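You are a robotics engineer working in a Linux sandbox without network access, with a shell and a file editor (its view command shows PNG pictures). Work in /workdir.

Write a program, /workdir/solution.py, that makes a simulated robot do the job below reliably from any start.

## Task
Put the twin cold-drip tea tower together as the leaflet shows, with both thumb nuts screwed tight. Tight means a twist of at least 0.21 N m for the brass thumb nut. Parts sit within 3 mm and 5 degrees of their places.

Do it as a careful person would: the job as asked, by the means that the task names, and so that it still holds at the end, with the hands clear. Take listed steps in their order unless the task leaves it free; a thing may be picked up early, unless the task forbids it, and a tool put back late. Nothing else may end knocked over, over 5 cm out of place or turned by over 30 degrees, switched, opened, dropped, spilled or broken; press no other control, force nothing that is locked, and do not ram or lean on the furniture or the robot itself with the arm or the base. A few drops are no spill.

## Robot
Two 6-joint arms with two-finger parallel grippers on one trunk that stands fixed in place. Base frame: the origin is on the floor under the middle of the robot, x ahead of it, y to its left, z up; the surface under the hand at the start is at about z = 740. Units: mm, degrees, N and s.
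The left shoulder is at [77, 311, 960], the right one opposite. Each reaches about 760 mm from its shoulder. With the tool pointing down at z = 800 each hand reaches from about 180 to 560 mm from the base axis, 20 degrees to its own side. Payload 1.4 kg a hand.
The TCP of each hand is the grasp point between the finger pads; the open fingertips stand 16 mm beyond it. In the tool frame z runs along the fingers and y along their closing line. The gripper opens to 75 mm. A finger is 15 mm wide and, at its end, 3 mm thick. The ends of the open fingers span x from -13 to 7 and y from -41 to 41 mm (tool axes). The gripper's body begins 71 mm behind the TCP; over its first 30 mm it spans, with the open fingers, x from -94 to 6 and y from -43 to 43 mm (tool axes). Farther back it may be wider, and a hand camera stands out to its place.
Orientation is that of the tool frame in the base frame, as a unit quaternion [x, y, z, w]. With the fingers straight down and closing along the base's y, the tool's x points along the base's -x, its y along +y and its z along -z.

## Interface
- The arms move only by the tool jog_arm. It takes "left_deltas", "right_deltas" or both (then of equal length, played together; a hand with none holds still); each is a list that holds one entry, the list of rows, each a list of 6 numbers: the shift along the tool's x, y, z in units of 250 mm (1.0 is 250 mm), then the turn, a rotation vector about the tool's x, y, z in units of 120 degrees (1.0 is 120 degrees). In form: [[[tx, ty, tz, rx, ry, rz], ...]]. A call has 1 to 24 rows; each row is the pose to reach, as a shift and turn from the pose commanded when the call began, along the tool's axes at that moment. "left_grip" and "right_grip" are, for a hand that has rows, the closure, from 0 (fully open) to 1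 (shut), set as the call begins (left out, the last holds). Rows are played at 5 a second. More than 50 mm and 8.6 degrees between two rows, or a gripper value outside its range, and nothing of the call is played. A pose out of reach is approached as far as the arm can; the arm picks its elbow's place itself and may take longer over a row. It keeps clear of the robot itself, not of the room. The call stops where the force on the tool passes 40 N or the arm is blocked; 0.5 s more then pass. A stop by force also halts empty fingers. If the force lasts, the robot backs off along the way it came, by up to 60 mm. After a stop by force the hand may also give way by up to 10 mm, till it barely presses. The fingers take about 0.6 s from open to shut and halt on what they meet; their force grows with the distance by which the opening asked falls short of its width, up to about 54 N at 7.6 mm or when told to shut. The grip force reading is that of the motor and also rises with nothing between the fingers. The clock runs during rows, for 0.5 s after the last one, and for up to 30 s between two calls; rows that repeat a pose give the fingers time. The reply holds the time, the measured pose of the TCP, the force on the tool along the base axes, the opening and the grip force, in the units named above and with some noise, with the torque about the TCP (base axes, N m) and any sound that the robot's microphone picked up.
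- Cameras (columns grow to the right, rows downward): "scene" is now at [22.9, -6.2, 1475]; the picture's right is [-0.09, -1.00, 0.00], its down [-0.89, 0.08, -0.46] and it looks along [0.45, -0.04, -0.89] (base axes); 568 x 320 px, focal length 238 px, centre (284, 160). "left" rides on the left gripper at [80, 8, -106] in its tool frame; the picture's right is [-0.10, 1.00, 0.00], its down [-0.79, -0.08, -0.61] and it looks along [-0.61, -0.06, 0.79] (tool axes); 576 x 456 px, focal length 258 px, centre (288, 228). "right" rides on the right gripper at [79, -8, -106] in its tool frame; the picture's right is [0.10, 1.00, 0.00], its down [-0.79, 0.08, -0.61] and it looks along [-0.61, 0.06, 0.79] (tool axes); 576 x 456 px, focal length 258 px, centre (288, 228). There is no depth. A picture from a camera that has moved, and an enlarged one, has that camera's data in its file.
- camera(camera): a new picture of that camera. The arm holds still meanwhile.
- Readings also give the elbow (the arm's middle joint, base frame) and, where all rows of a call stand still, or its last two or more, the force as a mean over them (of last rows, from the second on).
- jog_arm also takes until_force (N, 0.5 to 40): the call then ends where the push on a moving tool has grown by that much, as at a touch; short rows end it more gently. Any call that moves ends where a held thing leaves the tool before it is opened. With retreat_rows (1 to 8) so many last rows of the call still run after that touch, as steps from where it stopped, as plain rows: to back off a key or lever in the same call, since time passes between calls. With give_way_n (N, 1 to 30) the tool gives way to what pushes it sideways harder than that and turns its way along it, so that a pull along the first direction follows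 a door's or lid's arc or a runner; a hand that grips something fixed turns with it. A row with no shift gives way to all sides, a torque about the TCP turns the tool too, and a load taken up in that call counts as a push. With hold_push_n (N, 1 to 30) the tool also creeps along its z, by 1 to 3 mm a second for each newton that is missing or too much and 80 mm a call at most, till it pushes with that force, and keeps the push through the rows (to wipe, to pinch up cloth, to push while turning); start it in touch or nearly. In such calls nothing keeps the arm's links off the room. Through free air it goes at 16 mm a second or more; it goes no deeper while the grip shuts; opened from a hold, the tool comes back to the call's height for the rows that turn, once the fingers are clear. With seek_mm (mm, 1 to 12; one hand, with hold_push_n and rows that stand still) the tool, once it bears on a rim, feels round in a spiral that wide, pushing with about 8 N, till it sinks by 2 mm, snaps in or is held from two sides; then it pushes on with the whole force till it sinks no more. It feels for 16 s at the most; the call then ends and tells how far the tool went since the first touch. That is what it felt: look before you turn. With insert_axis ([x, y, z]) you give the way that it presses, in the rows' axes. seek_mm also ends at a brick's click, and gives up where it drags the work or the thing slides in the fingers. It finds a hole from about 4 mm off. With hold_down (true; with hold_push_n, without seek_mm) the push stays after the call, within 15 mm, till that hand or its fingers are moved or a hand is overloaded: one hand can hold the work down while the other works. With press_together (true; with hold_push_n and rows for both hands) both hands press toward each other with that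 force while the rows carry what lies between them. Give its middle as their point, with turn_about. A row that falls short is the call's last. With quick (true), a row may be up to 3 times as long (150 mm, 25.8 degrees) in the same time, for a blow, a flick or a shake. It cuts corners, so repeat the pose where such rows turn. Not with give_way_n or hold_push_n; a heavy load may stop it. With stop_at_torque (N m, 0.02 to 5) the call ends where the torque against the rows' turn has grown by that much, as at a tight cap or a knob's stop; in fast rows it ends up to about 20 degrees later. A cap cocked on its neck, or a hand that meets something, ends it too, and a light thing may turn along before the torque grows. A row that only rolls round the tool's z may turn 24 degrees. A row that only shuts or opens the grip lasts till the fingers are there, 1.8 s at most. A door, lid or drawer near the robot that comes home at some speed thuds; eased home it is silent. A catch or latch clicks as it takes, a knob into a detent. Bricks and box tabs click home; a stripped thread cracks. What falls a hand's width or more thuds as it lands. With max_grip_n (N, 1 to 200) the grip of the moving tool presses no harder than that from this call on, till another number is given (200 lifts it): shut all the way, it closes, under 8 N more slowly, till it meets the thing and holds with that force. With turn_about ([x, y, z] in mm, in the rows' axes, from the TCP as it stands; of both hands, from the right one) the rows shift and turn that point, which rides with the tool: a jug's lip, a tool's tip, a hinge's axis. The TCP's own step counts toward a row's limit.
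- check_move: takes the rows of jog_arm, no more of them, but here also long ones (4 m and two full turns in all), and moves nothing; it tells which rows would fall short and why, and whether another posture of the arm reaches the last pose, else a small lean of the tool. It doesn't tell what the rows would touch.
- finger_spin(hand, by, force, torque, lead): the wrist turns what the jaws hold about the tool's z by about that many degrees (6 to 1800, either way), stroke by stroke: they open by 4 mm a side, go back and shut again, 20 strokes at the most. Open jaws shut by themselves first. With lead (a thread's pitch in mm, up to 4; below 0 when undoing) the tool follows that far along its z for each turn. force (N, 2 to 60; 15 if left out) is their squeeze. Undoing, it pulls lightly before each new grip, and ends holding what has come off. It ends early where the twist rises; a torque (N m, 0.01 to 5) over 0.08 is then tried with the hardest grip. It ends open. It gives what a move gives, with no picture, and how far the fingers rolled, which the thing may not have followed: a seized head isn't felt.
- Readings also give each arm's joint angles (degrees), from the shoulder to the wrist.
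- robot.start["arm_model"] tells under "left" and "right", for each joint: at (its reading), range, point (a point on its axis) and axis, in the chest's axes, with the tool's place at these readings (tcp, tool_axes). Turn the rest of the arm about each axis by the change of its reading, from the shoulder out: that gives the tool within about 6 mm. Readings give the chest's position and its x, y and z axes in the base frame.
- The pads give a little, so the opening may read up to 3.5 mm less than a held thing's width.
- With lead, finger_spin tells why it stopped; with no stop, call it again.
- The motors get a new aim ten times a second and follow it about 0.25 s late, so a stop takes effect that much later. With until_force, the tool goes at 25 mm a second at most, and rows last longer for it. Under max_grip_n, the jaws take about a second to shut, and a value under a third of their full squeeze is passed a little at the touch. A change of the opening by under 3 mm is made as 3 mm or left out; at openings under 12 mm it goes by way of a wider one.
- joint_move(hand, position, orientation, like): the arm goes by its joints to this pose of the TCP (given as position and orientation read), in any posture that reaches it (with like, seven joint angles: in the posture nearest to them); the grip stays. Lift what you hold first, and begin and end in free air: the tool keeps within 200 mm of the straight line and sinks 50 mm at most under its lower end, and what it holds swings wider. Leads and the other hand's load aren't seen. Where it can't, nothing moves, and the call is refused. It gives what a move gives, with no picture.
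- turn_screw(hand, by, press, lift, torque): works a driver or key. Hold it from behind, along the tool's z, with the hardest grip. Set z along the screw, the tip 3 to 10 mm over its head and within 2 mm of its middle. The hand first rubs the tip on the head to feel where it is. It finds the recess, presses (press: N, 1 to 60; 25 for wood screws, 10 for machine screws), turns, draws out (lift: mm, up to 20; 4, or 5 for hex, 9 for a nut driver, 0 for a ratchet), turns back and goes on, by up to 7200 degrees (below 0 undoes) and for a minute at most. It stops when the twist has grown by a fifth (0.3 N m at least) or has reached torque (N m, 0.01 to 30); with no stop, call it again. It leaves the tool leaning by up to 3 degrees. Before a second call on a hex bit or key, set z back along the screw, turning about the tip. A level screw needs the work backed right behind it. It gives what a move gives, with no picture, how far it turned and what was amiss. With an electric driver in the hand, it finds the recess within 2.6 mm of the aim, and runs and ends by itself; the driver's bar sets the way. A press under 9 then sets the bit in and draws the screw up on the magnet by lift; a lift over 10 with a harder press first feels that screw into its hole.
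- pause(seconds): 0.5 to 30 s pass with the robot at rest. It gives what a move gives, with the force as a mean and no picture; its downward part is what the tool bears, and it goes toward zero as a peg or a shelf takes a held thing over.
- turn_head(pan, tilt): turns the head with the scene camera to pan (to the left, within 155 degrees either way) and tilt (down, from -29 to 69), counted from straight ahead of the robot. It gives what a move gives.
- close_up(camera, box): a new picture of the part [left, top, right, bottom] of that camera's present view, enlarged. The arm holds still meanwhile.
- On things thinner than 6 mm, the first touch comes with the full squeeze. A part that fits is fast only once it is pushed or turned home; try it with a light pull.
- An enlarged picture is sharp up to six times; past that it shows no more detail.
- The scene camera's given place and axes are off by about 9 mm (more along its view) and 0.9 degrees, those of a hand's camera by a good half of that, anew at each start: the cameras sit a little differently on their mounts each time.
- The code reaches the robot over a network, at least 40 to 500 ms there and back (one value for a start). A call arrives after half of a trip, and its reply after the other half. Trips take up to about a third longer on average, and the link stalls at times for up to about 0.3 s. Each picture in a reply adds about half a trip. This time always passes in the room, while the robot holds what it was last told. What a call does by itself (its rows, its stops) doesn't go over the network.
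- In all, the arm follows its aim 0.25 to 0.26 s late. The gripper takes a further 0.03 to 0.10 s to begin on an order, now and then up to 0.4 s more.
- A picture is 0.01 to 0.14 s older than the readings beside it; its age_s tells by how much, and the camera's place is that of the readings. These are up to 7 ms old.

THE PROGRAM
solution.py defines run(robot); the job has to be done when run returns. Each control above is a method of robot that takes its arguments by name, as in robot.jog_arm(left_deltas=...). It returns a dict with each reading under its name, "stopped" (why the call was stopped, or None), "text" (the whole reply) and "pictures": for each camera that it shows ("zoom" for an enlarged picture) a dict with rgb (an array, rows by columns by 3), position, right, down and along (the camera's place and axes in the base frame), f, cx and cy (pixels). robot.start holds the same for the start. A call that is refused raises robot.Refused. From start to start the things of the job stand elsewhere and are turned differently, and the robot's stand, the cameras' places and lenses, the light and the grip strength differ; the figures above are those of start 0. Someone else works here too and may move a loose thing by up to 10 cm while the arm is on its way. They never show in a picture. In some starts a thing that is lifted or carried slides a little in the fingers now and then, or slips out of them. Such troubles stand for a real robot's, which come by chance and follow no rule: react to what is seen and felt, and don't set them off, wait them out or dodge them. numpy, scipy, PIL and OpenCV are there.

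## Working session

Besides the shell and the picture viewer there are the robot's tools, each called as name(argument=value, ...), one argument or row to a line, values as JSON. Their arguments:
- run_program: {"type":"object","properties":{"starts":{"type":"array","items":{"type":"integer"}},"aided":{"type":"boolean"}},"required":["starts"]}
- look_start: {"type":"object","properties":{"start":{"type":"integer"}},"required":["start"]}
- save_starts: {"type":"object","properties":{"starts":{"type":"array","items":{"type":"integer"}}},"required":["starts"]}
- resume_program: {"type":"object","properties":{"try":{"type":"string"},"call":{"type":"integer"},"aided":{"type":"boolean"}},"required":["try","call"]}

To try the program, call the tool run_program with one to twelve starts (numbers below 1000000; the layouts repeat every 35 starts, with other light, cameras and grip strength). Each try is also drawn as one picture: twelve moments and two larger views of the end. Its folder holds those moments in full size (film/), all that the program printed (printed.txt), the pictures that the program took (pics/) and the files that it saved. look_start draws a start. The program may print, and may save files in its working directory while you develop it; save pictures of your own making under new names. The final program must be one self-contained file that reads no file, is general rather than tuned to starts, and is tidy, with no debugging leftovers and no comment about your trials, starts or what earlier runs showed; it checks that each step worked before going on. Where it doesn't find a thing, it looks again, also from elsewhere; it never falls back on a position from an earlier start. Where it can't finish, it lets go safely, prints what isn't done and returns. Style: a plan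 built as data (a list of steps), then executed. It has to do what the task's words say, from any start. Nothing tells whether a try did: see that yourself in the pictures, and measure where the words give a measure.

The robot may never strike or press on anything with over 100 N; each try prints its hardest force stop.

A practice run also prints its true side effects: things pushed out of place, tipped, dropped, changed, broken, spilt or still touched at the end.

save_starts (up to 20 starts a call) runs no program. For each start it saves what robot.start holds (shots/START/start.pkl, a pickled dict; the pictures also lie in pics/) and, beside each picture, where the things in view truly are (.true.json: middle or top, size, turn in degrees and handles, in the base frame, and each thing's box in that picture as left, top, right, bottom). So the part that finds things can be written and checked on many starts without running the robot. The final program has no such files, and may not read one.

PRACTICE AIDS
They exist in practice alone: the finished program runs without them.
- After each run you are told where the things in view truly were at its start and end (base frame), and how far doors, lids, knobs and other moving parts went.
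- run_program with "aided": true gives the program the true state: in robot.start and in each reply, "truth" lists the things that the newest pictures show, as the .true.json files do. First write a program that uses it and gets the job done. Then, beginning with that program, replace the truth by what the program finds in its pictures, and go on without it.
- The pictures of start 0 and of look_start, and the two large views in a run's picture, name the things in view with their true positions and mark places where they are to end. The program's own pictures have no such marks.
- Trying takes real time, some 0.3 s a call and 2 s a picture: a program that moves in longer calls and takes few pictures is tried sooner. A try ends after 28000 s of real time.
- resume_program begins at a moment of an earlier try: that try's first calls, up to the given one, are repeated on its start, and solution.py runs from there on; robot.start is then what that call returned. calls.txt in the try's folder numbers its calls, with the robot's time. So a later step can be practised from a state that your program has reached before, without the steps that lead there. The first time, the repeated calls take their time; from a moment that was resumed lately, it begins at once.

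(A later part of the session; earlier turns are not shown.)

```bash
cd /workdir && cat src/70_grasps.py src/90_plan.py
```

```text
# ---------------------------------------------------------------------------- choosing grasps

class Hold(NamedTuple):
    height: float     # of the grasp point on the part
    width: float      # of the part there
    depth: float      # how far beyond the TCP the grasp point lies on the fingers


class Manner(NamedTuple):
    """How a kind of part is handled."""
    holds: tuple      # best first
    lift: float       # how far the part is raised straight up from where it rests
    play: float       # how far off its lower end may be as it enters


MANNERS = {
    "spacer": Manner((Hold(86, 24, 0), Hold(72, 24, 0), Hold(76, 24, 10)), 50, 1.2),
    "flask": Manner((Hold(40, 58, 3), Hold(75, 42, 6)), 40, 0.9),
    "shelf": Manner((Hold(9, 56, 6), Hold(14, 56, 6)), 40, 0.7),
    "chamber": Manner((Hold(60, 46, 0), Hold(46, 46, 0)), 45, 1.5),
    "filter": Manner((Hold(61, 13, 5), Hold(60, 13, 13)), 40, 0.8),
    "nut": Manner((Hold(13.5, 30, 6), Hold(11, 30, 9)), 40, 0.6),
    "tank": Manner((Hold(76, 56, 0), Hold(58, 56, 0)), 45, 1.5),
    "lid": Manner((Hold(18.5, 57, 6),), 40, 0.9),
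    "needle": Manner((Hold(90.5, 18, 6), Hold(87, 18, 12)), 95, 1.0),
}
SHELF_HOLDS = (-121, -60, -30, 0, 30, 50, 65, 80)
TRESTLE = Shape().box((-130, 130), (-70, 70), (-30, 0))
REVERSIBLE = ("spacer", "nut", "shelf")
HOVER, STANDOFF = 5.0, 70.0
STROKE_STEP = 7.2     # degrees between the tool poses of a stroke around a nut


class Grasp(NamedTuple):
    merit: float
    ease: float
    hand: Hand
    hold: Hold
    source: np.ndarray    # the part's pose where it is taken
    pick: np.ndarray      # the tool's pose on the part there, in the part's frame
    back: np.ndarray      # the direction from which the hand comes
    target: np.ndarray    # the part's pose where it is left
    place: np.ndarray     # the tool's pose on the part there


def opening_for(hold):
    return min(FULL_WIDTH, hold.width + 20)


def leaning(hold, pitch):
    """The tool's pose on a part with the fingers closing across it, leaning by the pitch."""
    return shift(0, 0, hold.height) @ spin(1, np.pi - pitch * DEG) @ shift(0, 0, -hold.depth)


@functools.cache
def tool_poses(hand, kind, hold):
    """Rows of tool poses on a part, which differ within a row by a symmetry of the part, and the merit of each row."""
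    flat = kind == "shelf"
    xs, pitches = np.array(list(itertools.product(SHELF_HOLDS if flat else [0], range(-40, 65, 4) if flat else range(-170, 190, 10)))).T
    rows, skin = moved(leaning(hold, pitches), np.outer(xs, (1, 0, 0))), hand.body.skin(15)
    merits = -2 * MANNERS[kind].holds.index(hold) - 3 * (pitches < 0) - np.abs(pitches - 35) / 30 - 0.12 * np.abs(xs)
    free = clearance(apply(rows, skin), np.zeros(len(skin)), [Thing(SHAPES[kind], np.eye(4))], 30) > 6
    return spin(2, np.arange(0, 360, 180 if flat else 15) * DEG) @ rows[free, None], merits[free]


def ease(rig, hand, tools, stops, obstacles):
    """How comfortably the hand works around each tool pose; not above zero where it cannot.

    A stop is an offset from the poses, the opening there, and the least room that it needs."""
    score, stances = np.full(len(tools), 12.0), [hand.angles_for(moved(tools, offset)) for offset, _, _ in stops]
    for q in stances:
        score = np.minimum(score, leeway(q) - 2)
    for q, (_, opening, least) in zip(stances, stops):
        alive = np.flatnonzero(score > 0)
        room = rig.room(hand, q[alive], opening, obstacles, enough=14) - least
        score[alive] = np.minimum(score[alive], room if least > 0 else np.where(room > 0, 12, room))
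    return score


def ease_of_leaving(rig, hand, tools, opening, obstacles):
    """Ease of the free hand's way to or from the tool poses, along its fingers or from above, and that way."""
    ways = np.array([-tools[:, :3, 2], 0 * tools[:, :3, 2] + UP])
    scores = np.array([ease(rig, hand, tools, [(share * STANDOFF * way + 4 * UP, opening, 2) for share in (0.25, 0.6, 1)], obstacles)
                       for way in ways]) - [[0], [0.5]]
    return scores.max(0), ways[scores.argmax(0), np.arange(len(tools))]


def ease_of_visit(rig, hand, tools, rise, width, opening, obstacles):
    """Ease of taking or leaving a part at the tool poses and of carrying it over the rise, and the free hand's way."""
    stops = [(0 * UP, opening, -1), (7 * UP, opening, 2)] + [(z * UP, width, 2) for z in np.linspace(rise, 0, int(rise / 35) + 1, False)]
    score, ways = ease(rig, hand, tools, stops, obstacles), np.zeros((len(tools), 3))
    alive = np.flatnonzero(score > 0)
    if len(alive):
        leaving, ways[alive] = ease_of_leaving(rig, hand, tools[alive], opening, obstacles)
        score[alive] = np.minimum(score[alive], leaving)
    return score, ways


class Site:
    """A pose at which a part is taken or left, with the ease of every hand's every hold there."""

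    def __init__(self, rig, part, T, rise, taking=True, partners=()):
        """With partners, only the rows of tool poses that serve at one of those sites are tried."""
        self.kind, self.T, self.eases, self.ways = part.kind, T, {}, {}
        obstacles = [thing for thing in rig.things if thing is not part]
        if part.kind == "shelf" and T[2, 3] < TABLE + 40:
            obstacles.append(Thing(TRESTLE, T))
        for key in itertools.product(rig.hands, MANNERS[part.kind].holds):
            hand, hold = key
            tools = T @ tool_poses(hand, part.kind, hold)[0]
            tried = np.abs(tools[..., 2, 1]) < 0.26
            if partners:
                tried &= np.max([partner.eases[key].max(1) for partner in partners], 0)[:, None] > 0
            self.eases[key], self.ways[key] = np.zeros(tried.shape), np.zeros(tried.shape + (3,))
            if tried.any():
                opening = opening_for(hold) if taking else hold.width + 12
                self.eases[key][tried], self.ways[key][tried] = ease_of_visit(rig, hand, tools[tried], rise, hold.width, opening, obstacles)

    def scope(self):
        """The sum of all eases."""
        return sum(np.maximum(eases, 0).sum() for eases in self.eases.values())


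def best_grasp(rig, source, target):
    """The best way to take a part at one site and leave it at another, or None. A rig that has had to retry varies its choice."""
    found = []
    for (hand, hold), picks in source.eases.items():
        places, (holds, merits) = target.eases[hand, hold], tool_poses(hand, source.kind, hold)
        worst = np.minimum(picks[:, :, None], places[:, None])
        if worst.max() > 0:
            starts, ends = hand.angles_for(source.T @ holds)[:, :, None], hand.angles_for(target.T @ holds)[:, None]
            pairs = 2 * worst + 0.3 * (picks[:, :, None] + places[:, None]) + merits[:, None, None]
            pairs -= np.abs(starts - ends).max(-1) + 1.5 * np.abs(ends[..., 4] - np.pi / 2)
            pairs += rig.variety * rig.random.normal(size=(len(pairs), 1, pairs.shape[2]))
            row, i, j = np.unravel_index(np.where(worst > 0, pairs, -np.inf).argmax(), pairs.shape)
            found.append(Grasp(pairs[row, i, j], worst[row, i, j], hand, hold, source.T, holds[row, i],
                               source.ways[hand, hold][row, i], target.T, holds[row, j]))
    return max(found, key=lambda grasp: grasp.merit, default=None)


def frames_of(part):
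    """The poses by which a resting part may be reckoned: either end up if both are alike, and with y level if it lies."""
    frames = [part.T]
    if part.kind in REVERSIBLE:
        frames.append(part.T @ moved(spin(1, np.pi), 2 * part.shape.centre()))
        frames = [T for T in frames if T[2, 2] > -0.5]
    return [T if part.kind == "shelf" or standing(T) else T @ spin(2, np.arctan2(T[2, 1], T[2, 0])) for T in frames]


def free_places(rig, part, lying=False):
    """Poses in which a part can be left on bare table, the roomiest and handiest first."""
    poses = [T for T in resting_poses(part.kind, lying)[::5 if part.kind == "shelf" or lying else 1] if (abs(T[2, 2]) < 0.3) == lying]
    spots = np.array(list(itertools.product(range(270, 600, 25), range(-475, 500, 25), [0])), float)
    poses = moved(np.array(poses)[:, None], spots).reshape(-1, 4, 4)
    poses[:, 2, 3] -= apply(poses, np.vstack(part.shape.corners))[..., 2].min(1) - TABLE
    skin = apply(poses, part.shape.skin(20))
    room = np.minimum(rig.map.bare_around(skin).min(1) + 12, clearance(skin, np.zeros(skin.shape[1]), [t for t in rig.things if t is not part], 70))
    merits = room - 0.15 * np.hypot(poses[:, 0, 3] - 390, np.abs(poses[:, 1, 3]) - 170)
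    return poses[[k for k in np.argsort(-merits) if room[k] > 18]]


class Option(NamedTuple):
    merit: float
    ease: float
    part: Thing
    grasp: Grasp


def halts(rig, part, site, goal):
    """Options for moving a part to a handier place on the table. Those that leave the goal out of reach have no ease."""
    options = []
    for lying in [False] * (part.kind != "needle") + [True] * (part.kind == "needle" or part.kind in TOPPLES and not standing(site.T)):
        places = free_places(rig, part, lying)
        axes = places[:, :3, 0] * places[:, :1, 0] if part.kind == "shelf" else places[:, :3, 2]
        for T in places[distinct(np.c_[places[:, :3, 3], 350 * axes], 110, 45)]:
            halt = Site(rig, part, T, MANNERS[part.kind].lift, True, [site, goal])
            legs = best_grasp(rig, site, halt), best_grasp(rig, halt, goal)
            if all(legs):
                options.append(Option(min(leg.merit for leg in legs) - 6, min(leg.ease for leg in legs), part, legs[0]))
                if options[-1].ease > 6 or sum(option.ease > 0 for option in options) > 7:
                    return options
            elif legs[0] and legs[0].ease > 2 and np.linalg.norm(T[:3, 3] - site.T[:3, 3]) > 60:
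                options.append(Option(legs[0].merit - 100 - 0.1 * np.hypot(T[0, 3] - 400, T[1, 3]), 0, part, legs[0]))
    return options


def plan_transfer(rig, parts, seat, rise):
    """The best option for taking one of the parts to the seat, or else to a handier place on the table, or None."""
    sites = [(part, Site(rig, part, T, MANNERS[part.kind].lift)) for part in parts for T in frames_of(part)]
    grasps = [(part, best_grasp(rig, site, Site(rig, part, seat, rise, False, [site]))) for part, site in sites]
    options = [Option(grasp.merit, grasp.ease, part, grasp) for part, grasp in grasps if grasp]
    for part, site in sorted(sites, key=lambda entry: -entry[1].scope()):
        if site.scope() and all(option.ease <= (6 if part.kind == "shelf" else 3.5) for option in options):
            options += halts(rig, part, site, Site(rig, part, seat, rise, False))
    return max(options, key=lambda option: option.merit, default=None)


def plan_drag(rig, shelf):
    """A hand, its pose with the shut fingertips just behind a shelf, its way there, and the pull that draws the shelf out."""
    others, out = [thing for thing in rig.things if thing is not shelf], unit(shelf.T[:3, 1] * (1, 1, 0) * shelf.T[0, 1])
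    skin, found = apply(shelf.T, shelf.shape.skin(15)), []
    gaps = clearance(skin + np.outer(range(10, 70, 10), out)[:, None], np.zeros(len(skin)), others, 20)
    pull = (12 + 10 * np.cumprod(gaps > 6).sum()) * out
    along, swing, lean, roll = np.array(list(itertools.product((-70, -35, 0, 35, 70), range(-60, 61, 20), (30, 40, 48, 56), range(0, 360, 20)))).T
    tips = shelf.centre() + np.outer(along, shelf.T[:3, 0]) - 45 * out
    tools = moved(spin(2, swing * DEG) @ spin(1, np.pi + lean * DEG) @ spin(2, roll * DEG) @ shift(0, 0, -16), tips)
    for hand in rig.hands:
        eases, ways = ease_of_leaving(rig, hand, tools, 0, rig.things)
        eases = np.min([eases, ease(rig, hand, tools, [(0 * UP, 0, 0), (6 * UP, 0, 3)], rig.things),
                        ease(rig, hand, tools, [(pull / 2, 0, 0), (pull, 0, 0), (pull + 30 * UP, 0, 3)], others)], 0)
        best = np.argmax(np.where(eases > 0, eases - np.abs(along) / 20 - np.abs(swing) / 40 + rig.variety * rig.random.normal(size=len(eases)), -99))
        NOTE("drag", hand.name, eases[best], along[best], swing[best], lean[best], roll[best], pull, int((eases > 0).sum()))
        found.append((eases[best], hand, tools[best], ways[best], pull))
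    best = max(found, key=lambda entry: entry[0])
    if best[0] <= 0 or pull[0] < 25:
        raise Trouble("no hand can take the shelf or draw it out")
    return best[1:]


def plan_stroke(rig, nut, opening):
    """The hand and the tool poses of the longest clockwise stroke around a nut, and the way to its first pose."""
    obstacles, found = [thing for thing in rig.things if thing is not nut], []
    for hand, pitch in itertools.product(rig.hands, range(30, 100, 10)):
        tools = rig.base.T @ nut.seat @ spin(2, np.arange(0, -360, -STROKE_STEP) * DEG) @ leaning(MANNERS["nut"].holds[0], pitch)
        eases, q = ease(rig, hand, tools, [(0 * UP, opening, 0), (8 * UP, opening, 2)], obstacles), hand.angles_for(tools)
        good = (eases > 3) & (np.abs(q - np.roll(q, 1, 0)).max(1) < 15 * DEG)
        if good.any():
            leaving, ways = ease_of_leaving(rig, hand, moved(tools, 6 * UP), opening, obstacles)
            onward = (np.arange(len(tools))[:, None] + np.arange(20)) % len(tools)
            runs = np.cumprod(good[onward], 1) * (leaving > 1)[:, None]
            merits = (runs * (1.4 + 0.03 * eases[onward])).sum(1) - abs(pitch - 50) / 12 + rig.variety * rig.random.normal()
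            first = merits.argmax()
            found.append((merits[first], hand, tools[onward[first][runs[first] > 0]], ways[first]))
    found = [entry for entry in found if len(entry[2]) > 4]
    if not found:
        raise Trouble("no hand can turn the nut")
    return max(found, key=lambda entry: entry[0])[1:]


# ---------------------------------------------------------------------------- the plan

class Step(NamedTuple):
    action: Callable
    kind: str = "table"
    x: float = 0.0        # where the part sits along the base
    z: float = 0.0        # the height of its lower end over the table when the step is done
    entry: float = 0.0    # the height at which its lower end first meets the tower
    host: str = "base"    # the kind of part that takes it

    def __str__(self):
        return f"{self.action.__name__.replace('_', ' ')}: {self.kind}" + f" at {self.x:.0f} mm along, {self.z:.0f} mm up" * bool(self.z)


def foreseen(rig, step, emptied):
    """A copy of the rig with the tower as it will be at a step. If emptied, the kinds of parts used up by then are gone."""
    earlier, future = [s for s in PLAN[:PLAN.index(step)] if s.action is fit_part], copy.copy(rig)
    gone = {s.kind for s in earlier if emptied} - {step.kind}
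    future.things = [t for t in rig.things if t.kind not in gone] + [Thing(SHAPES[s.kind], place_of(rig, s)) for s in earlier]
    return future


def bring_forward(rig, _):
    """Moves those parts to handier places that the tower would shut off as it grows."""
    last_steps = {step.kind: step for step in PLAN if step.action is fit_part}
    for part in [t for t in rig.loose() if t.kind in last_steps and np.linalg.norm(t.centre() - rig.base.centre()) < 320]:
        step, T, lift = last_steps[part.kind], frames_of(part)[0], MANNERS[part.kind].lift
        future = foreseen(rig, step, True)
        NOTE("scope", part.kind, part.centre(), Site(future, part, T, lift).scope())
        if not in_caddy(caddy_of(rig), part) and Site(future, part, T, lift).scope() < 40:
            goal = Site(future, part, place_of(rig, step), rise_of(step), False)
            options = [option for option in halts(foreseen(rig, step, False), part, Site(rig, part, T, lift), goal) if option.ease > 0]
            if options:
                grasp = max(options, key=lambda option: option.merit).grasp
                take(rig, part, grasp)
                raise_hand(rig, grasp.hand, lift)
                put_down(rig, grasp.hand, grasp.target)


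def pair(action, kind, x, *rest):
    return [Step(action, kind, side * x, *rest) for side in SIDES]


PLAN = [
    Step(survey),
    Step(bring_forward),
    *pair(fit_part, "spacer", ROD_X, SLAB, ROD_TOP),
    *pair(fit_part, "flask", SEAT_X, 17, SLAB),
    Step(fit_part, "shelf", 0, 122, ROD_TOP),
    *pair(fit_part, "chamber", SEAT_X, 114, 134, "shelf"),
    *pair(fit_part, "filter", SEAT_X, 139, 186, "chamber"),
    *pair(fit_part, "spacer", ROD_X, 134, ROD_TOP),
    Step(fit_part, "shelf", 0, 234, ROD_TOP),
    *pair(fit_part, "nut", ROD_X, 253.5, ROD_TOP),
    *pair(screw_tight, "nut", ROD_X, 246),
    *pair(fit_part, "tank", SEAT_X, 226, 246, "shelf"),
    *pair(fit_part, "lid", SEAT_X, 311, 318, "tank"),
    *pair(fit_part, "needle", SEAT_X, 253, 330, "lid"),
]
ATTEMPTS = 8


def free_hands(rig, step):
    """Leaves what a hand still holds in a safe place."""
    for hand in rig.hands:
        part = hand.held
        if part:
            hand.held = None
            rig.set_opening(hand, 0)
            if hand.width < EMPTY:
                part.T = moved(part.T, (TABLE + 20 - part.centre()[2]) * UP)
                forget(rig, part)
                continue
            hand.held, hand.bias = part, np.zeros(6)
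            if entered(part, seat_of(rig, step), step):
                let_go(rig, hand)
            else:
                set_aside(rig, hand)


def carry_out(rig, step):
    """Does a step. After a mishap it frees the hands, takes stock and tries again in a somewhat different way."""
    for attempt in range(ATTEMPTS):
        rig.variety = min(1.5 * attempt, 5)
        try:
            if attempt and step.action is not survey:
                free_hands(rig, step)
                take_stock(rig, [(step.kind, place_of(rig, step))] * (step.action is fit_part))
            step.action(rig, step)
            return True
        except Trouble as trouble:
            print(f"{step}: {trouble}")
    return False


def run(robot):
    rig = Rig(robot)
    undone = list(itertools.dropwhile(functools.partial(carry_out, rig), PLAN))
    try:
        if undone:
            free_hands(rig, undone[0])
        for hand in rig.hands:
            rig.travel(hand, PARKED)
    except Trouble as trouble:
        print(f"The hands could not be cleared: {trouble}")
    print("Not done: " + "; ".join(map(str, undone)) if undone else "The tower is built and both nuts are tight.")
```

```bash
cd /workdir && cat src/50_rig.py
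```

```text
# ---------------------------------------------------------------------------- hands and cameras

FULL_WIDTH, EMPTY = 75.0, 5.0
PARKED = np.array([-100, -10, 105, 80, 90, 0]) * DEG
ROW_SHIFT, ROW_TURN = 44.0, 7.8 * DEG
LAG = np.array([0.2, 0.3, 0.4, 0.45, 0.15, 0.25]) * DEG
MOST_BIAS = np.array([0.9, 1.3, 1.3, 3, 2, 3]) * DEG


class Trouble(Exception):
    """Something did not work as meant."""


class Blocked(Trouble):
    """A move was stopped."""


def camera_pose(picture):
    u, _, v = np.linalg.svd(np.transpose([picture["right"], picture["down"], picture["along"]]))
    return pose(u @ v, picture["position"])


class Hand(Linkage):
    """One arm: what its motors read, what they were last told, and what it holds."""

    def __init__(self, name, start):
        super().__init__(1 if name == "left" else -1)
        self.name, self.q, self.aim, self.drift = name, None, None, 0
        self.held, self.grip, self.origin = None, None, None
        self.note(start)
        self.aim, self.bias, self.in_step = self.q, np.zeros(6), False
        self.lens, self.eye_error = start["pictures"][name], np.eye(4)
        self.mount = inverse(self.forward(self.q)) @ camera_pose(self.lens)
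        self.body, self.fingers = hand_shape(self.side), [finger_shape(side) for side in SIDES]
        self.finger_skins = [finger.skin(8) for finger in self.fingers]
        self.skins = [(link, shape.skin(32), 14) for link, shape in LINK_SHAPES.items()] + [(6, self.body.skin(15), 4)]

    def note(self, reply):
        T = pose(Rotation.from_quat(reply[self.name + "_orientation"]).as_matrix(), reply[self.name + "_position"])
        q = self.backward(T)
        if np.isnan(q).any():
            q = np.delete(reply[self.name + "_joint angles"], 2) * DEG
        if self.q is not None and abs(q[0] - self.q[0]) > 0.06 * DEG:
            self.drift = np.sign(self.aim[0] - q[0])
        self.q, self.width = q, reply[self.name + "_width"]

    def tool(self):
        return self.true_frames(self.q, self.drift)[6]

    def wanted(self):
        """The pose that the arm was last meant to take; its aim lies beyond that by the bias."""
        return self.true_frames(self.aim - self.bias)[6]

    def efforts(self, way):
        """How many rows' worth each step between the postures is."""
        poses = self.forward(way)
        steps = inverse(poses[:-1]) @ poses[1:]
        return np.max([np.linalg.norm(steps[:, :3, 3], axis=1) / ROW_SHIFT, Rotation.from_matrix(steps[:, :3, :3]).magnitude() / ROW_TURN,
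                       np.abs(np.diff(way, axis=0)).max(1) / (12 * DEG)], 0)

    def eye(self):
        return self.tool() @ self.mount @ self.eye_error

    def parts(self):
        frames = self.true_frames(self.q, self.drift)
        return ([Thing(shape, frames[link]) for link, shape in LINK_SHAPES.items()] + [Thing(self.body, frames[6])]
                + [Thing(finger, frames[6] @ shift(0, side * self.width / 2, 0)) for side, finger in zip(SIDES, self.fingers)])

    def load(self):
        return apply(self.grip, self.held.shape.skin(12)) if self.held else None

    def points(self, q, width, load=None):
        """Points on the arm's surface at each posture, and the extra room that each is to be given."""
        frames = self.true_frames(q).astype(np.float32)
        skins = self.skins + [(6, skin + (0, side * width / 2, 0), 0) for side, skin in zip(SIDES, self.finger_skins)]
        if load is not None:
            skins = skins + [(6, load, 0)]
        points = np.concatenate([apply(frames[:, link], skin).astype(np.float32) for link, skin, _ in skins], 1)
        return points, np.concatenate([np.full(len(skin), room, np.float32) for _, skin, room in skins])


def clearance(points, extra, things, enough, floor=-np.inf):
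    """For each set of points, its least distance from the things and the floor, up to what is enough."""
    gaps = np.minimum(points[..., 2] - floor - extra, enough)
    flat, flat_gaps, flat_extra = points.reshape(-1, 3), gaps.reshape(-1), np.tile(extra, len(points))
    x, y, z = np.ascontiguousarray(flat.T)
    for thing in things:
        corners = thing.corners()
        low, high = corners.min(0) - enough - 14, corners.max(0) + enough + 14
        near = np.flatnonzero((z < high[2]) & (y > low[1]) & (y < high[1]) & (x > low[0]) & (x < high[0]))
        if len(near):
            planes, local = thing.planes().astype(np.float32), flat[near].T
            depth = np.min([(solid[:, :3] @ local + solid[:, 3:]).max(0) for solid in planes], 0)
            flat_gaps[near] = np.minimum(flat_gaps[near], depth - flat_extra[near])
    return gaps.min(1)


class Rig:
    """The robot's controls, in calibrated terms, and the things known to be around it."""

    def __init__(self, robot):
        self.robot, self.things, self.fences, self.base, self.map = robot, [], [], None, None
        self.lost, self.refuted, self.leads, self.caddy_load = set(), [], [], []
        self.random, self.variety = np.random.default_rng(0), 0.0
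        self.hands = [Hand(name, robot.start) for name in ("left", "right")]
        self.head_lens, self.head_error = robot.start["pictures"]["scene"], np.eye(4)

    def call(self, control, **arguments):
        try:
            reply = getattr(self.robot, control)(**arguments)
        except self.robot.Refused as refusal:
            raise Trouble(f"{control} was refused: {refusal}") from None
        if "left_position" in reply:
            for hand in self.hands:
                hand.note(reply)
                if hand.held:
                    hand.held.T = hand.tool() @ hand.grip
        return reply

    def play(self, hand, postures, opening=None, **options):
        """Plays one row for each posture. The opening, in mm, is set as the first row begins."""
        if np.isnan(postures).any():
            raise Trouble(f"a move is out of the {hand.name} arm's reach")
        if not hand.in_step and np.any(postures != hand.aim):
            self.catch_up(hand)
        way = np.vstack([hand.aim, postures])
        postures = np.vstack([np.linspace(a, b, int(0.93 * effort) + 2)[1:] for a, b, effort in zip(way, way[1:], hand.efforts(way))])
        for first in range(0, len(postures), 24):
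            part = np.array(postures[first:first + 24])
            steps = inverse(hand.forward(hand.aim)) @ hand.forward(part)
            rows = np.c_[steps[:, :3, 3] / 250, Rotation.from_matrix(steps[:, :3, :3]).as_rotvec() / (120 * DEG)]
            if opening is not None:
                options[hand.name + "_grip"] = float(np.clip(1 - opening / FULL_WIDTH, 0, 1))
            before, hand.aim = hand.aim, part[-1]
            try:
                reply = self.call("jog_arm", **{hand.name + "_deltas": [rows.tolist()]}, **options)
            except Trouble:
                hand.aim = before
                raise
            if reply["stopped"] or "out of reach" in reply["text"] or np.abs(hand.aim - hand.q).max() > 12 * DEG:
                hand.aim, hand.in_step = hand.q, False
                raise Blocked(reply["stopped"] or f"the {hand.name} arm fell short")
            if hand.held and hand.width < EMPTY:
                raise Trouble(f"the {hand.held.kind} has slipped out of the fingers")
        return reply

    def catch_up(self, hand):
        """Makes the arm's present pose its aim, which is unknown at the start and after a stop."""
        T = hand.forward(hand.q)
        hand.aim, hand.bias = hand.q, np.zeros(6)
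        self.call("joint_move", hand=hand.name, position=T[:3, 3].tolist(),
                  orientation=Rotation.from_matrix(T[:3, :3]).as_quat().tolist(), like=np.insert(hand.q / DEG, 2, 0).tolist())
        hand.in_step = True

    def rows_along(self, hand, way):
        """Postures for rows that follow a dense way and ease off at both of its ends."""
        effort = np.r_[0, np.cumsum(hand.efforts(way) + 1e-9)]
        count = int(effort[-1]) + 3
        speeds = np.minimum(1, 0.35 * np.minimum(np.arange(count) + 1, count - np.arange(count)))
        marks = np.cumsum(speeds) / speeds.sum() * effort[-1]
        return np.transpose([np.interp(marks, effort, angles) for angles in way.T])

    def swing(self, hand, corners, opening=None):
        """Moves through the postures, straight in joint angles."""
        corners = [hand.aim] + list(corners)
        legs = [self.rows_along(hand, np.linspace(a, b, 30)) for a, b in zip(corners, corners[1:])]
        return self.play(hand, np.vstack(legs), opening)

    def other(self, hand):
        return self.hands[hand is self.hands[0]]

    def holder(self, thing):
        return next((hand for hand in self.hands if hand.held is thing), None)

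    def tower(self):
        return [thing for thing in self.things if thing.seat is not None]

    def loose(self):
        return [thing for thing in self.things if thing.seat is None]

    def obstacles(self, hand):
        return [thing for thing in self.things if thing is not hand.held] + self.fences + self.other(hand).parts()

    def room(self, hand, q, width, obstacles, load=None, enough=30):
        """Clearance at each posture; far below zero beyond the joints' range. Gaps to the arm's own body count double."""
        gaps, good = np.full(len(q), -99.0), np.flatnonzero(leeway(q) > 0)
        upper_arm, wrist = Thing(LINK_SHAPES[1], np.eye(4)), len(hand.skins[0][1]) + len(hand.skins[1][1])
        for first in range(0, len(good), 200):
            chunk = good[first:first + 200]
            points, extra = hand.points(q[chunk], width, load)
            from_shoulder = apply(inverse(hand.true_frames(q[chunk])[:, 1]).astype(np.float32), points[:, wrist:])
            gaps[chunk] = np.min([clearance(points, extra, obstacles, enough, TABLE),
                                  2 * clearance(points[:, wrist:], extra[wrist:], [DECK, POSTS], enough / 2),
                                  2 * clearance(from_shoulder, extra[wrist:], [upper_arm], enough / 2)], 0)
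        return gaps

    def route(self, hand, goal, width, margin=30):
        """Postures that lead to the goal with room to spare; near a tight end less room will do."""
        obstacles, load = self.obstacles(hand), hand.load()
        ends = np.clip([hand.aim, goal], LIMITS[0] + 1e-3, LIMITS[1] - 1e-3)
        end_rooms, end_places = self.room(hand, ends, width, obstacles, load, margin), hand.forward(ends)[:, :3, 3]

        def free(a, b):
            way = np.linspace(a, b, int(np.abs(b - a).max() / (2 * DEG)) + 3)
            away = np.linalg.norm(hand.forward(way)[:, None, :3, 3] - end_places, axis=2)
            needed = np.minimum((end_rooms - 2 + 0.25 * np.maximum(away - 20, 0)).min(1), margin - 1)
            return all((self.room(hand, way[k::4], width, obstacles, load, margin) >= needed[k::4]).all() for k in (2, 0, 1, 3))

        if free(*ends):
            return [goal]
        tools = hand.true_frames(ends)[:, 6]
        offsets = [[0, 0, up] - back * T[:3, 2] for T in tools for up in (0, 50, 110, 180, 260) for back in (0, 50, 110)]
        vias = np.vstack([hand.angles_for(moved(np.repeat(tools, 15, 0), offsets)),
                          ends.mean(0) + self.random.normal(size=(150, 6)) * (np.abs(ends[1] - ends[0]) / 2 + 25 * DEG), [PARKED]])
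        nodes = np.vstack([ends, vias[self.room(hand, vias, width, obstacles, load, margin) >= min(margin - 1, end_rooms.min())]])
        lengths = np.abs((nodes[:, None] - nodes) * (1.3, 1.3, 1, 0.8, 0.7, 0.6)).max(2) + 0.25
        lengths[0, 1] = lengths[1, 0] = np.inf
        proven = set()
        for _ in range(250):
            before = dijkstra(lengths, indices=1, return_predecessors=True)[1]
            if before[0] < 0:
                break
            chain = [0]
            while chain[-1] != 1:
                chain.append(before[chain[-1]])
            for a, b in zip(chain, chain[1:]):
                if (a, b) not in proven and not free(nodes[a], nodes[b]):
                    lengths[a, b] = lengths[b, a] = np.inf
                    break
                proven.add((a, b))
            else:
                return list(nodes[chain[1:-1]]) + [goal]
        if margin > 12:
            return self.route(hand, goal, width, margin / 2)
        raise Trouble(f"no free way for the {hand.name} arm")

    def travel(self, hand, goal, opening=None, margin=30):
        if np.abs(goal - hand.aim).max() > 0.1 * DEG or opening is not None:
            self.swing(hand, self.route(hand, goal, max(hand.width, opening or 0), margin), opening)
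            hand.bias = np.zeros(6)

    def glide(self, hand, T, pace=10, **options):
        """Moves the tool straight to a pose by about the pace, in mm, for each row."""
        start = hand.wanted()
        twist = twist_of(inverse(start) @ T)
        count = int(max(np.linalg.norm(twist[:3]) / pace, np.linalg.norm(twist[3:]) / (0.3 * pace * DEG))) + 1
        way = hand.angles_for(np.array([blend(start, T, share) for share in np.r_[1:count + 1, count] / count]))
        if leeway(way).min() < -1:
            raise Trouble(f"a straight move is out of the {hand.name} arm's reach")
        return self.play(hand, way + hand.bias, **options)

    def settle(self, hand, T, back, tolerance, points=((0, 0, 0),), tries=6):
        """Comes up to a pose from behind, again and again, till friction lets the tool's points stop close enough."""
        goal = hand.angles_for(T)
        away = np.clip(7 * (hand.angles_for(moved(T, 2 * back)) - goal), -5 * DEG, 5 * DEG)
        if not hand.bias.any():
            hand.bias = -LAG * np.sign(away)
        away = np.sign(away) * np.maximum(np.abs(away), 1.2 * DEG)
        for attempt in range(tries):
            self.play(hand, goal + hand.bias + np.outer([0.7, 1, 1, 0.75, 0.5, 0.3, 0.13, 0, 0], away))
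            misses = apply(hand.tool(), points) - apply(T, points)
            miss = np.linalg.norm(misses - 0.7 * np.outer(misses @ back, back), axis=1).max()
            if miss < tolerance * (1 + 0.15 * attempt):
                break
            hand.bias = np.clip(hand.bias + (0.55 if attempt else 0.8) * np.clip(goal - hand.q, -DEG, DEG), -MOST_BIAS, MOST_BIAS)
            if attempt and misses.mean(0) @ back > 6:
                raise Blocked(f"something is in the {hand.name} hand's way")

    def set_opening(self, hand, opening, **options):
        self.play(hand, hand.aim[None], opening, **options)

    def turn_head(self, pan, tilt):
        self.call("turn_head", pan=pan, tilt=tilt)
        self.head_lens = self.call("camera", camera="scene")["pictures"]["scene"]

    def eye(self, hand):
        """Pose of a hand's camera, or of the head's for no hand."""
        return hand.eye() if hand else camera_pose(self.head_lens) @ self.head_error

    def pixels(self, hand, points):
        lens, local = hand.lens if hand else self.head_lens, apply(inverse(self.eye(hand)), points)
        return local[:, :2] / np.maximum(local[:, 2:], 1) * lens["f"] + (lens["cx"], lens["cy"])

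    def snap(self, hand, box):
        return self.call("close_up", camera=hand.name if hand else "scene", box=[int(v) for v in box])["pictures"]["zoom"]

    def look(self, hand, points=None, border=8):
        """A view from a hand's camera or the head's, enlarged so that the points fill it."""
        size = np.array((hand.lens if hand else self.head_lens)["rgb"].shape[1::-1])
        pixels = np.array([(0, 0), size]) if points is None else np.clip(self.pixels(hand, points), 0, size)
        span = size * np.clip(((np.ptp(pixels, axis=0) + 2 * border) / size).max(), 1 / 6, 1)
        low = np.clip((pixels.min(0) + pixels.max(0) - span) / 2, 0, size - span)
        picture = self.snap(hand, np.r_[low, low + span].round())
        return self.view(hand, picture["rgb"], picture["f"], (picture["cx"], picture["cy"]), camera_pose(picture))

    def view(self, hand, rgb, f, centre, given, turn=np.eye(4)):
        parts = [DECK] + [part for h in self.hands for part in h.parts()]
        blockers = grown(planes_of(parts), 2 if hand else 4) @ self.eye(hand) @ turn
        view = View(rgb, f, centre, blockers[blockers[..., 3].max(1) > 0])
        view.hand, view.given, view.turn, view.stances = hand, given, turn, {h: (tuple(h.q), h.drift) for h in self.hands}
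        return view


class Fit(Adjustment):
    """An adjustment whose cameras ride on the robot. Reaches tell for some things by how many mm they may be off."""

    def __init__(self, rig, reaches=(), calibrated=True):
        super().__init__()
        self.rig, self.reaches, self.jitter = rig, {rig.base: 0.25, **dict(reaches)}, (0.12 if calibrated else 0.06) * DEG
        self.tools, self.cameras, self.arms, self.anchors = {}, {}, {}, {}
        self.head = self.node(np.eye(4), spread(0.6, 0.05) if calibrated else spread((7, 7, 11), 0.8))
        for hand in rig.hands:
            root = self.node(hand.trunk @ hand.links[0], spread(0.3, 0.02) if calibrated else spread((12, 4, 4), (0.3, 0.7, 0)))
            eye = self.node(hand.eye_error, spread(0.35, 0.05) if calibrated else spread(2.8, 0.45))
            joints = np.full(6, 0.04) if calibrated else np.array([1.0, 0.4, 0.8, 2.8, 1.5, 1.9])
            self.arms[hand] = root, eye, self.unknowns(6), self.unknowns(6), joints * DEG, FLEX * (0 if calibrated else 0.3)

    def tool(self, hand, view):
        key = hand, view.stances[hand]
        if key not in self.tools:
            root, _, offsets, flexes, offset_sigmas, flex_sigmas = self.arms[hand]
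            q, noise = np.array(key[1][0]), self.unknowns(6)
            node, torques = Node(root, inverse(hand.links[0])), hand.weight_torques(q)
            for j, step in enumerate(hand.steps(hand.true_angles(q, key[1][1]))):
                basis = np.outer(np.eye(6)[3 + AXES[j]] * hand.signs[j], [offset_sigmas[j], flex_sigmas[j] * torques[j], self.jitter])
                node = Node(node, step, np.array([offsets[j], flexes[j], noise[j]]), basis)
            self.tools[key] = Node(node, FLANGE)
        return self.tools[key]

    def camera(self, view):
        if view not in self.cameras:
            if view.hand:
                mount = Node(self.tool(view.hand, view), inverse(view.hand.forward(np.array(view.stances[view.hand][0]))) @ view.given)
                node = under(mount, self.arms[view.hand][1])
            else:
                node = Node(None, view.given @ self.rig.head_error, self.head.columns, self.head.basis)
            self.cameras[view] = Node(node, view.turn)
        return self.cameras[view]

    def anchor(self, thing):
        """The node of a thing, with the freedom that its situation leaves it. A held thing's is in the tool frame."""
        if thing not in self.anchors:
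            reach, holder, parent, T = self.reaches.get(thing, 2.0), self.rig.holder(thing), None, thing.T
            about = pose(spin(2, heading(T))[:3, :3], thing.centre())
            if holder:
                about, T, doubts = np.eye(4), holder.grip, spread((reach, 0.7, reach), (0.25 * reach, 1.2 * reach, 0.25 * reach))
            elif thing is self.rig.base:
                doubts = spread((reach, reach, 0), (0, 0, reach / 3))
            elif thing.seat is not None:
                parent, T = self.anchor(self.rig.base), inverse(self.rig.base.T) @ T
                about, doubts = T, spread(reach / 3, reach / (10 if thing.kind == "shelf" else 3))
                if thing.kind == "nut":
                    doubts = spread((0.2, 0.2, reach / 2), 0)
            elif thing.kind == "shelf":
                doubts = spread((reach, reach, min(reach, 5)), (min(reach, 5), min(reach / 2, 3), reach / 2))
            elif thing.kind in BULKY:
                doubts = spread((reach, reach, 0), (0, 0, reach / 2))
            elif standing(T) and (T[2, 3] < TABLE + 14 or thing.kind == "nut"):
                doubts = spread((reach, reach, min(reach, 3) if thing.kind in ("tank", "chamber") else 0.5), (0.7, 0.7, 0))
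            else:
                doubts = spread((reach, reach, min(reach, 2.5)), 1.5 * reach)
            self.anchors[thing] = Node(self.node(about, doubts, parent), inverse(about) @ T)
        return self.anchors[thing]

    def place(self, thing, view):
        holder = self.rig.holder(thing)
        return under(self.tool(holder, view), self.anchor(thing)) if holder else self.anchor(thing)

    def spot(self, view, thing, **options):
        others = planes_of(t for t in self.rig.things if t is not thing)
        return self.see(view, self.camera(view), self.place(thing, view), thing.shape, others, **options)

    def spot_tower(self, view, without=(), **options):
        """Fits all that is built so far as one shape."""
        shape, built = Shape(), [thing for thing in self.rig.tower() if thing not in without]
        for thing in built:
            shape.join(thing.shape, inverse(self.rig.base.T) @ thing.T)
        others = planes_of(t for t in self.rig.things if t not in built)
        return self.see(view, self.camera(view), self.anchor(self.rig.base), shape, others, slack=0.25, **options)

    def commit(self):
        """Makes the estimate what is known of the things."""
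        if self.rig.base in self.anchors:
            change = self.pose(self.anchors[self.rig.base]) @ inverse(self.rig.base.T)
            for thing in self.rig.tower():
                thing.T = change @ thing.T
        for thing, node in self.anchors.items():
            holder, thing.T = self.rig.holder(thing), self.pose(node)
            if holder:
                holder.grip, thing.T = thing.T, holder.tool() @ thing.T

    def adopt(self):
        """Makes the estimate the robot's calibration."""
        self.rig.head_error = self.rig.head_error @ self.pose(self.head)
        for hand, (root, eye, offsets, flexes, offset_sigmas, flex_sigmas) in self.arms.items():
            hand.trunk, hand.eye_error = self.pose(root) @ inverse(hand.links[0]), self.pose(eye)
            hand.offsets, hand.flex = hand.offsets + offset_sigmas * self.x[offsets], hand.flex + flex_sigmas * self.x[flexes]
```

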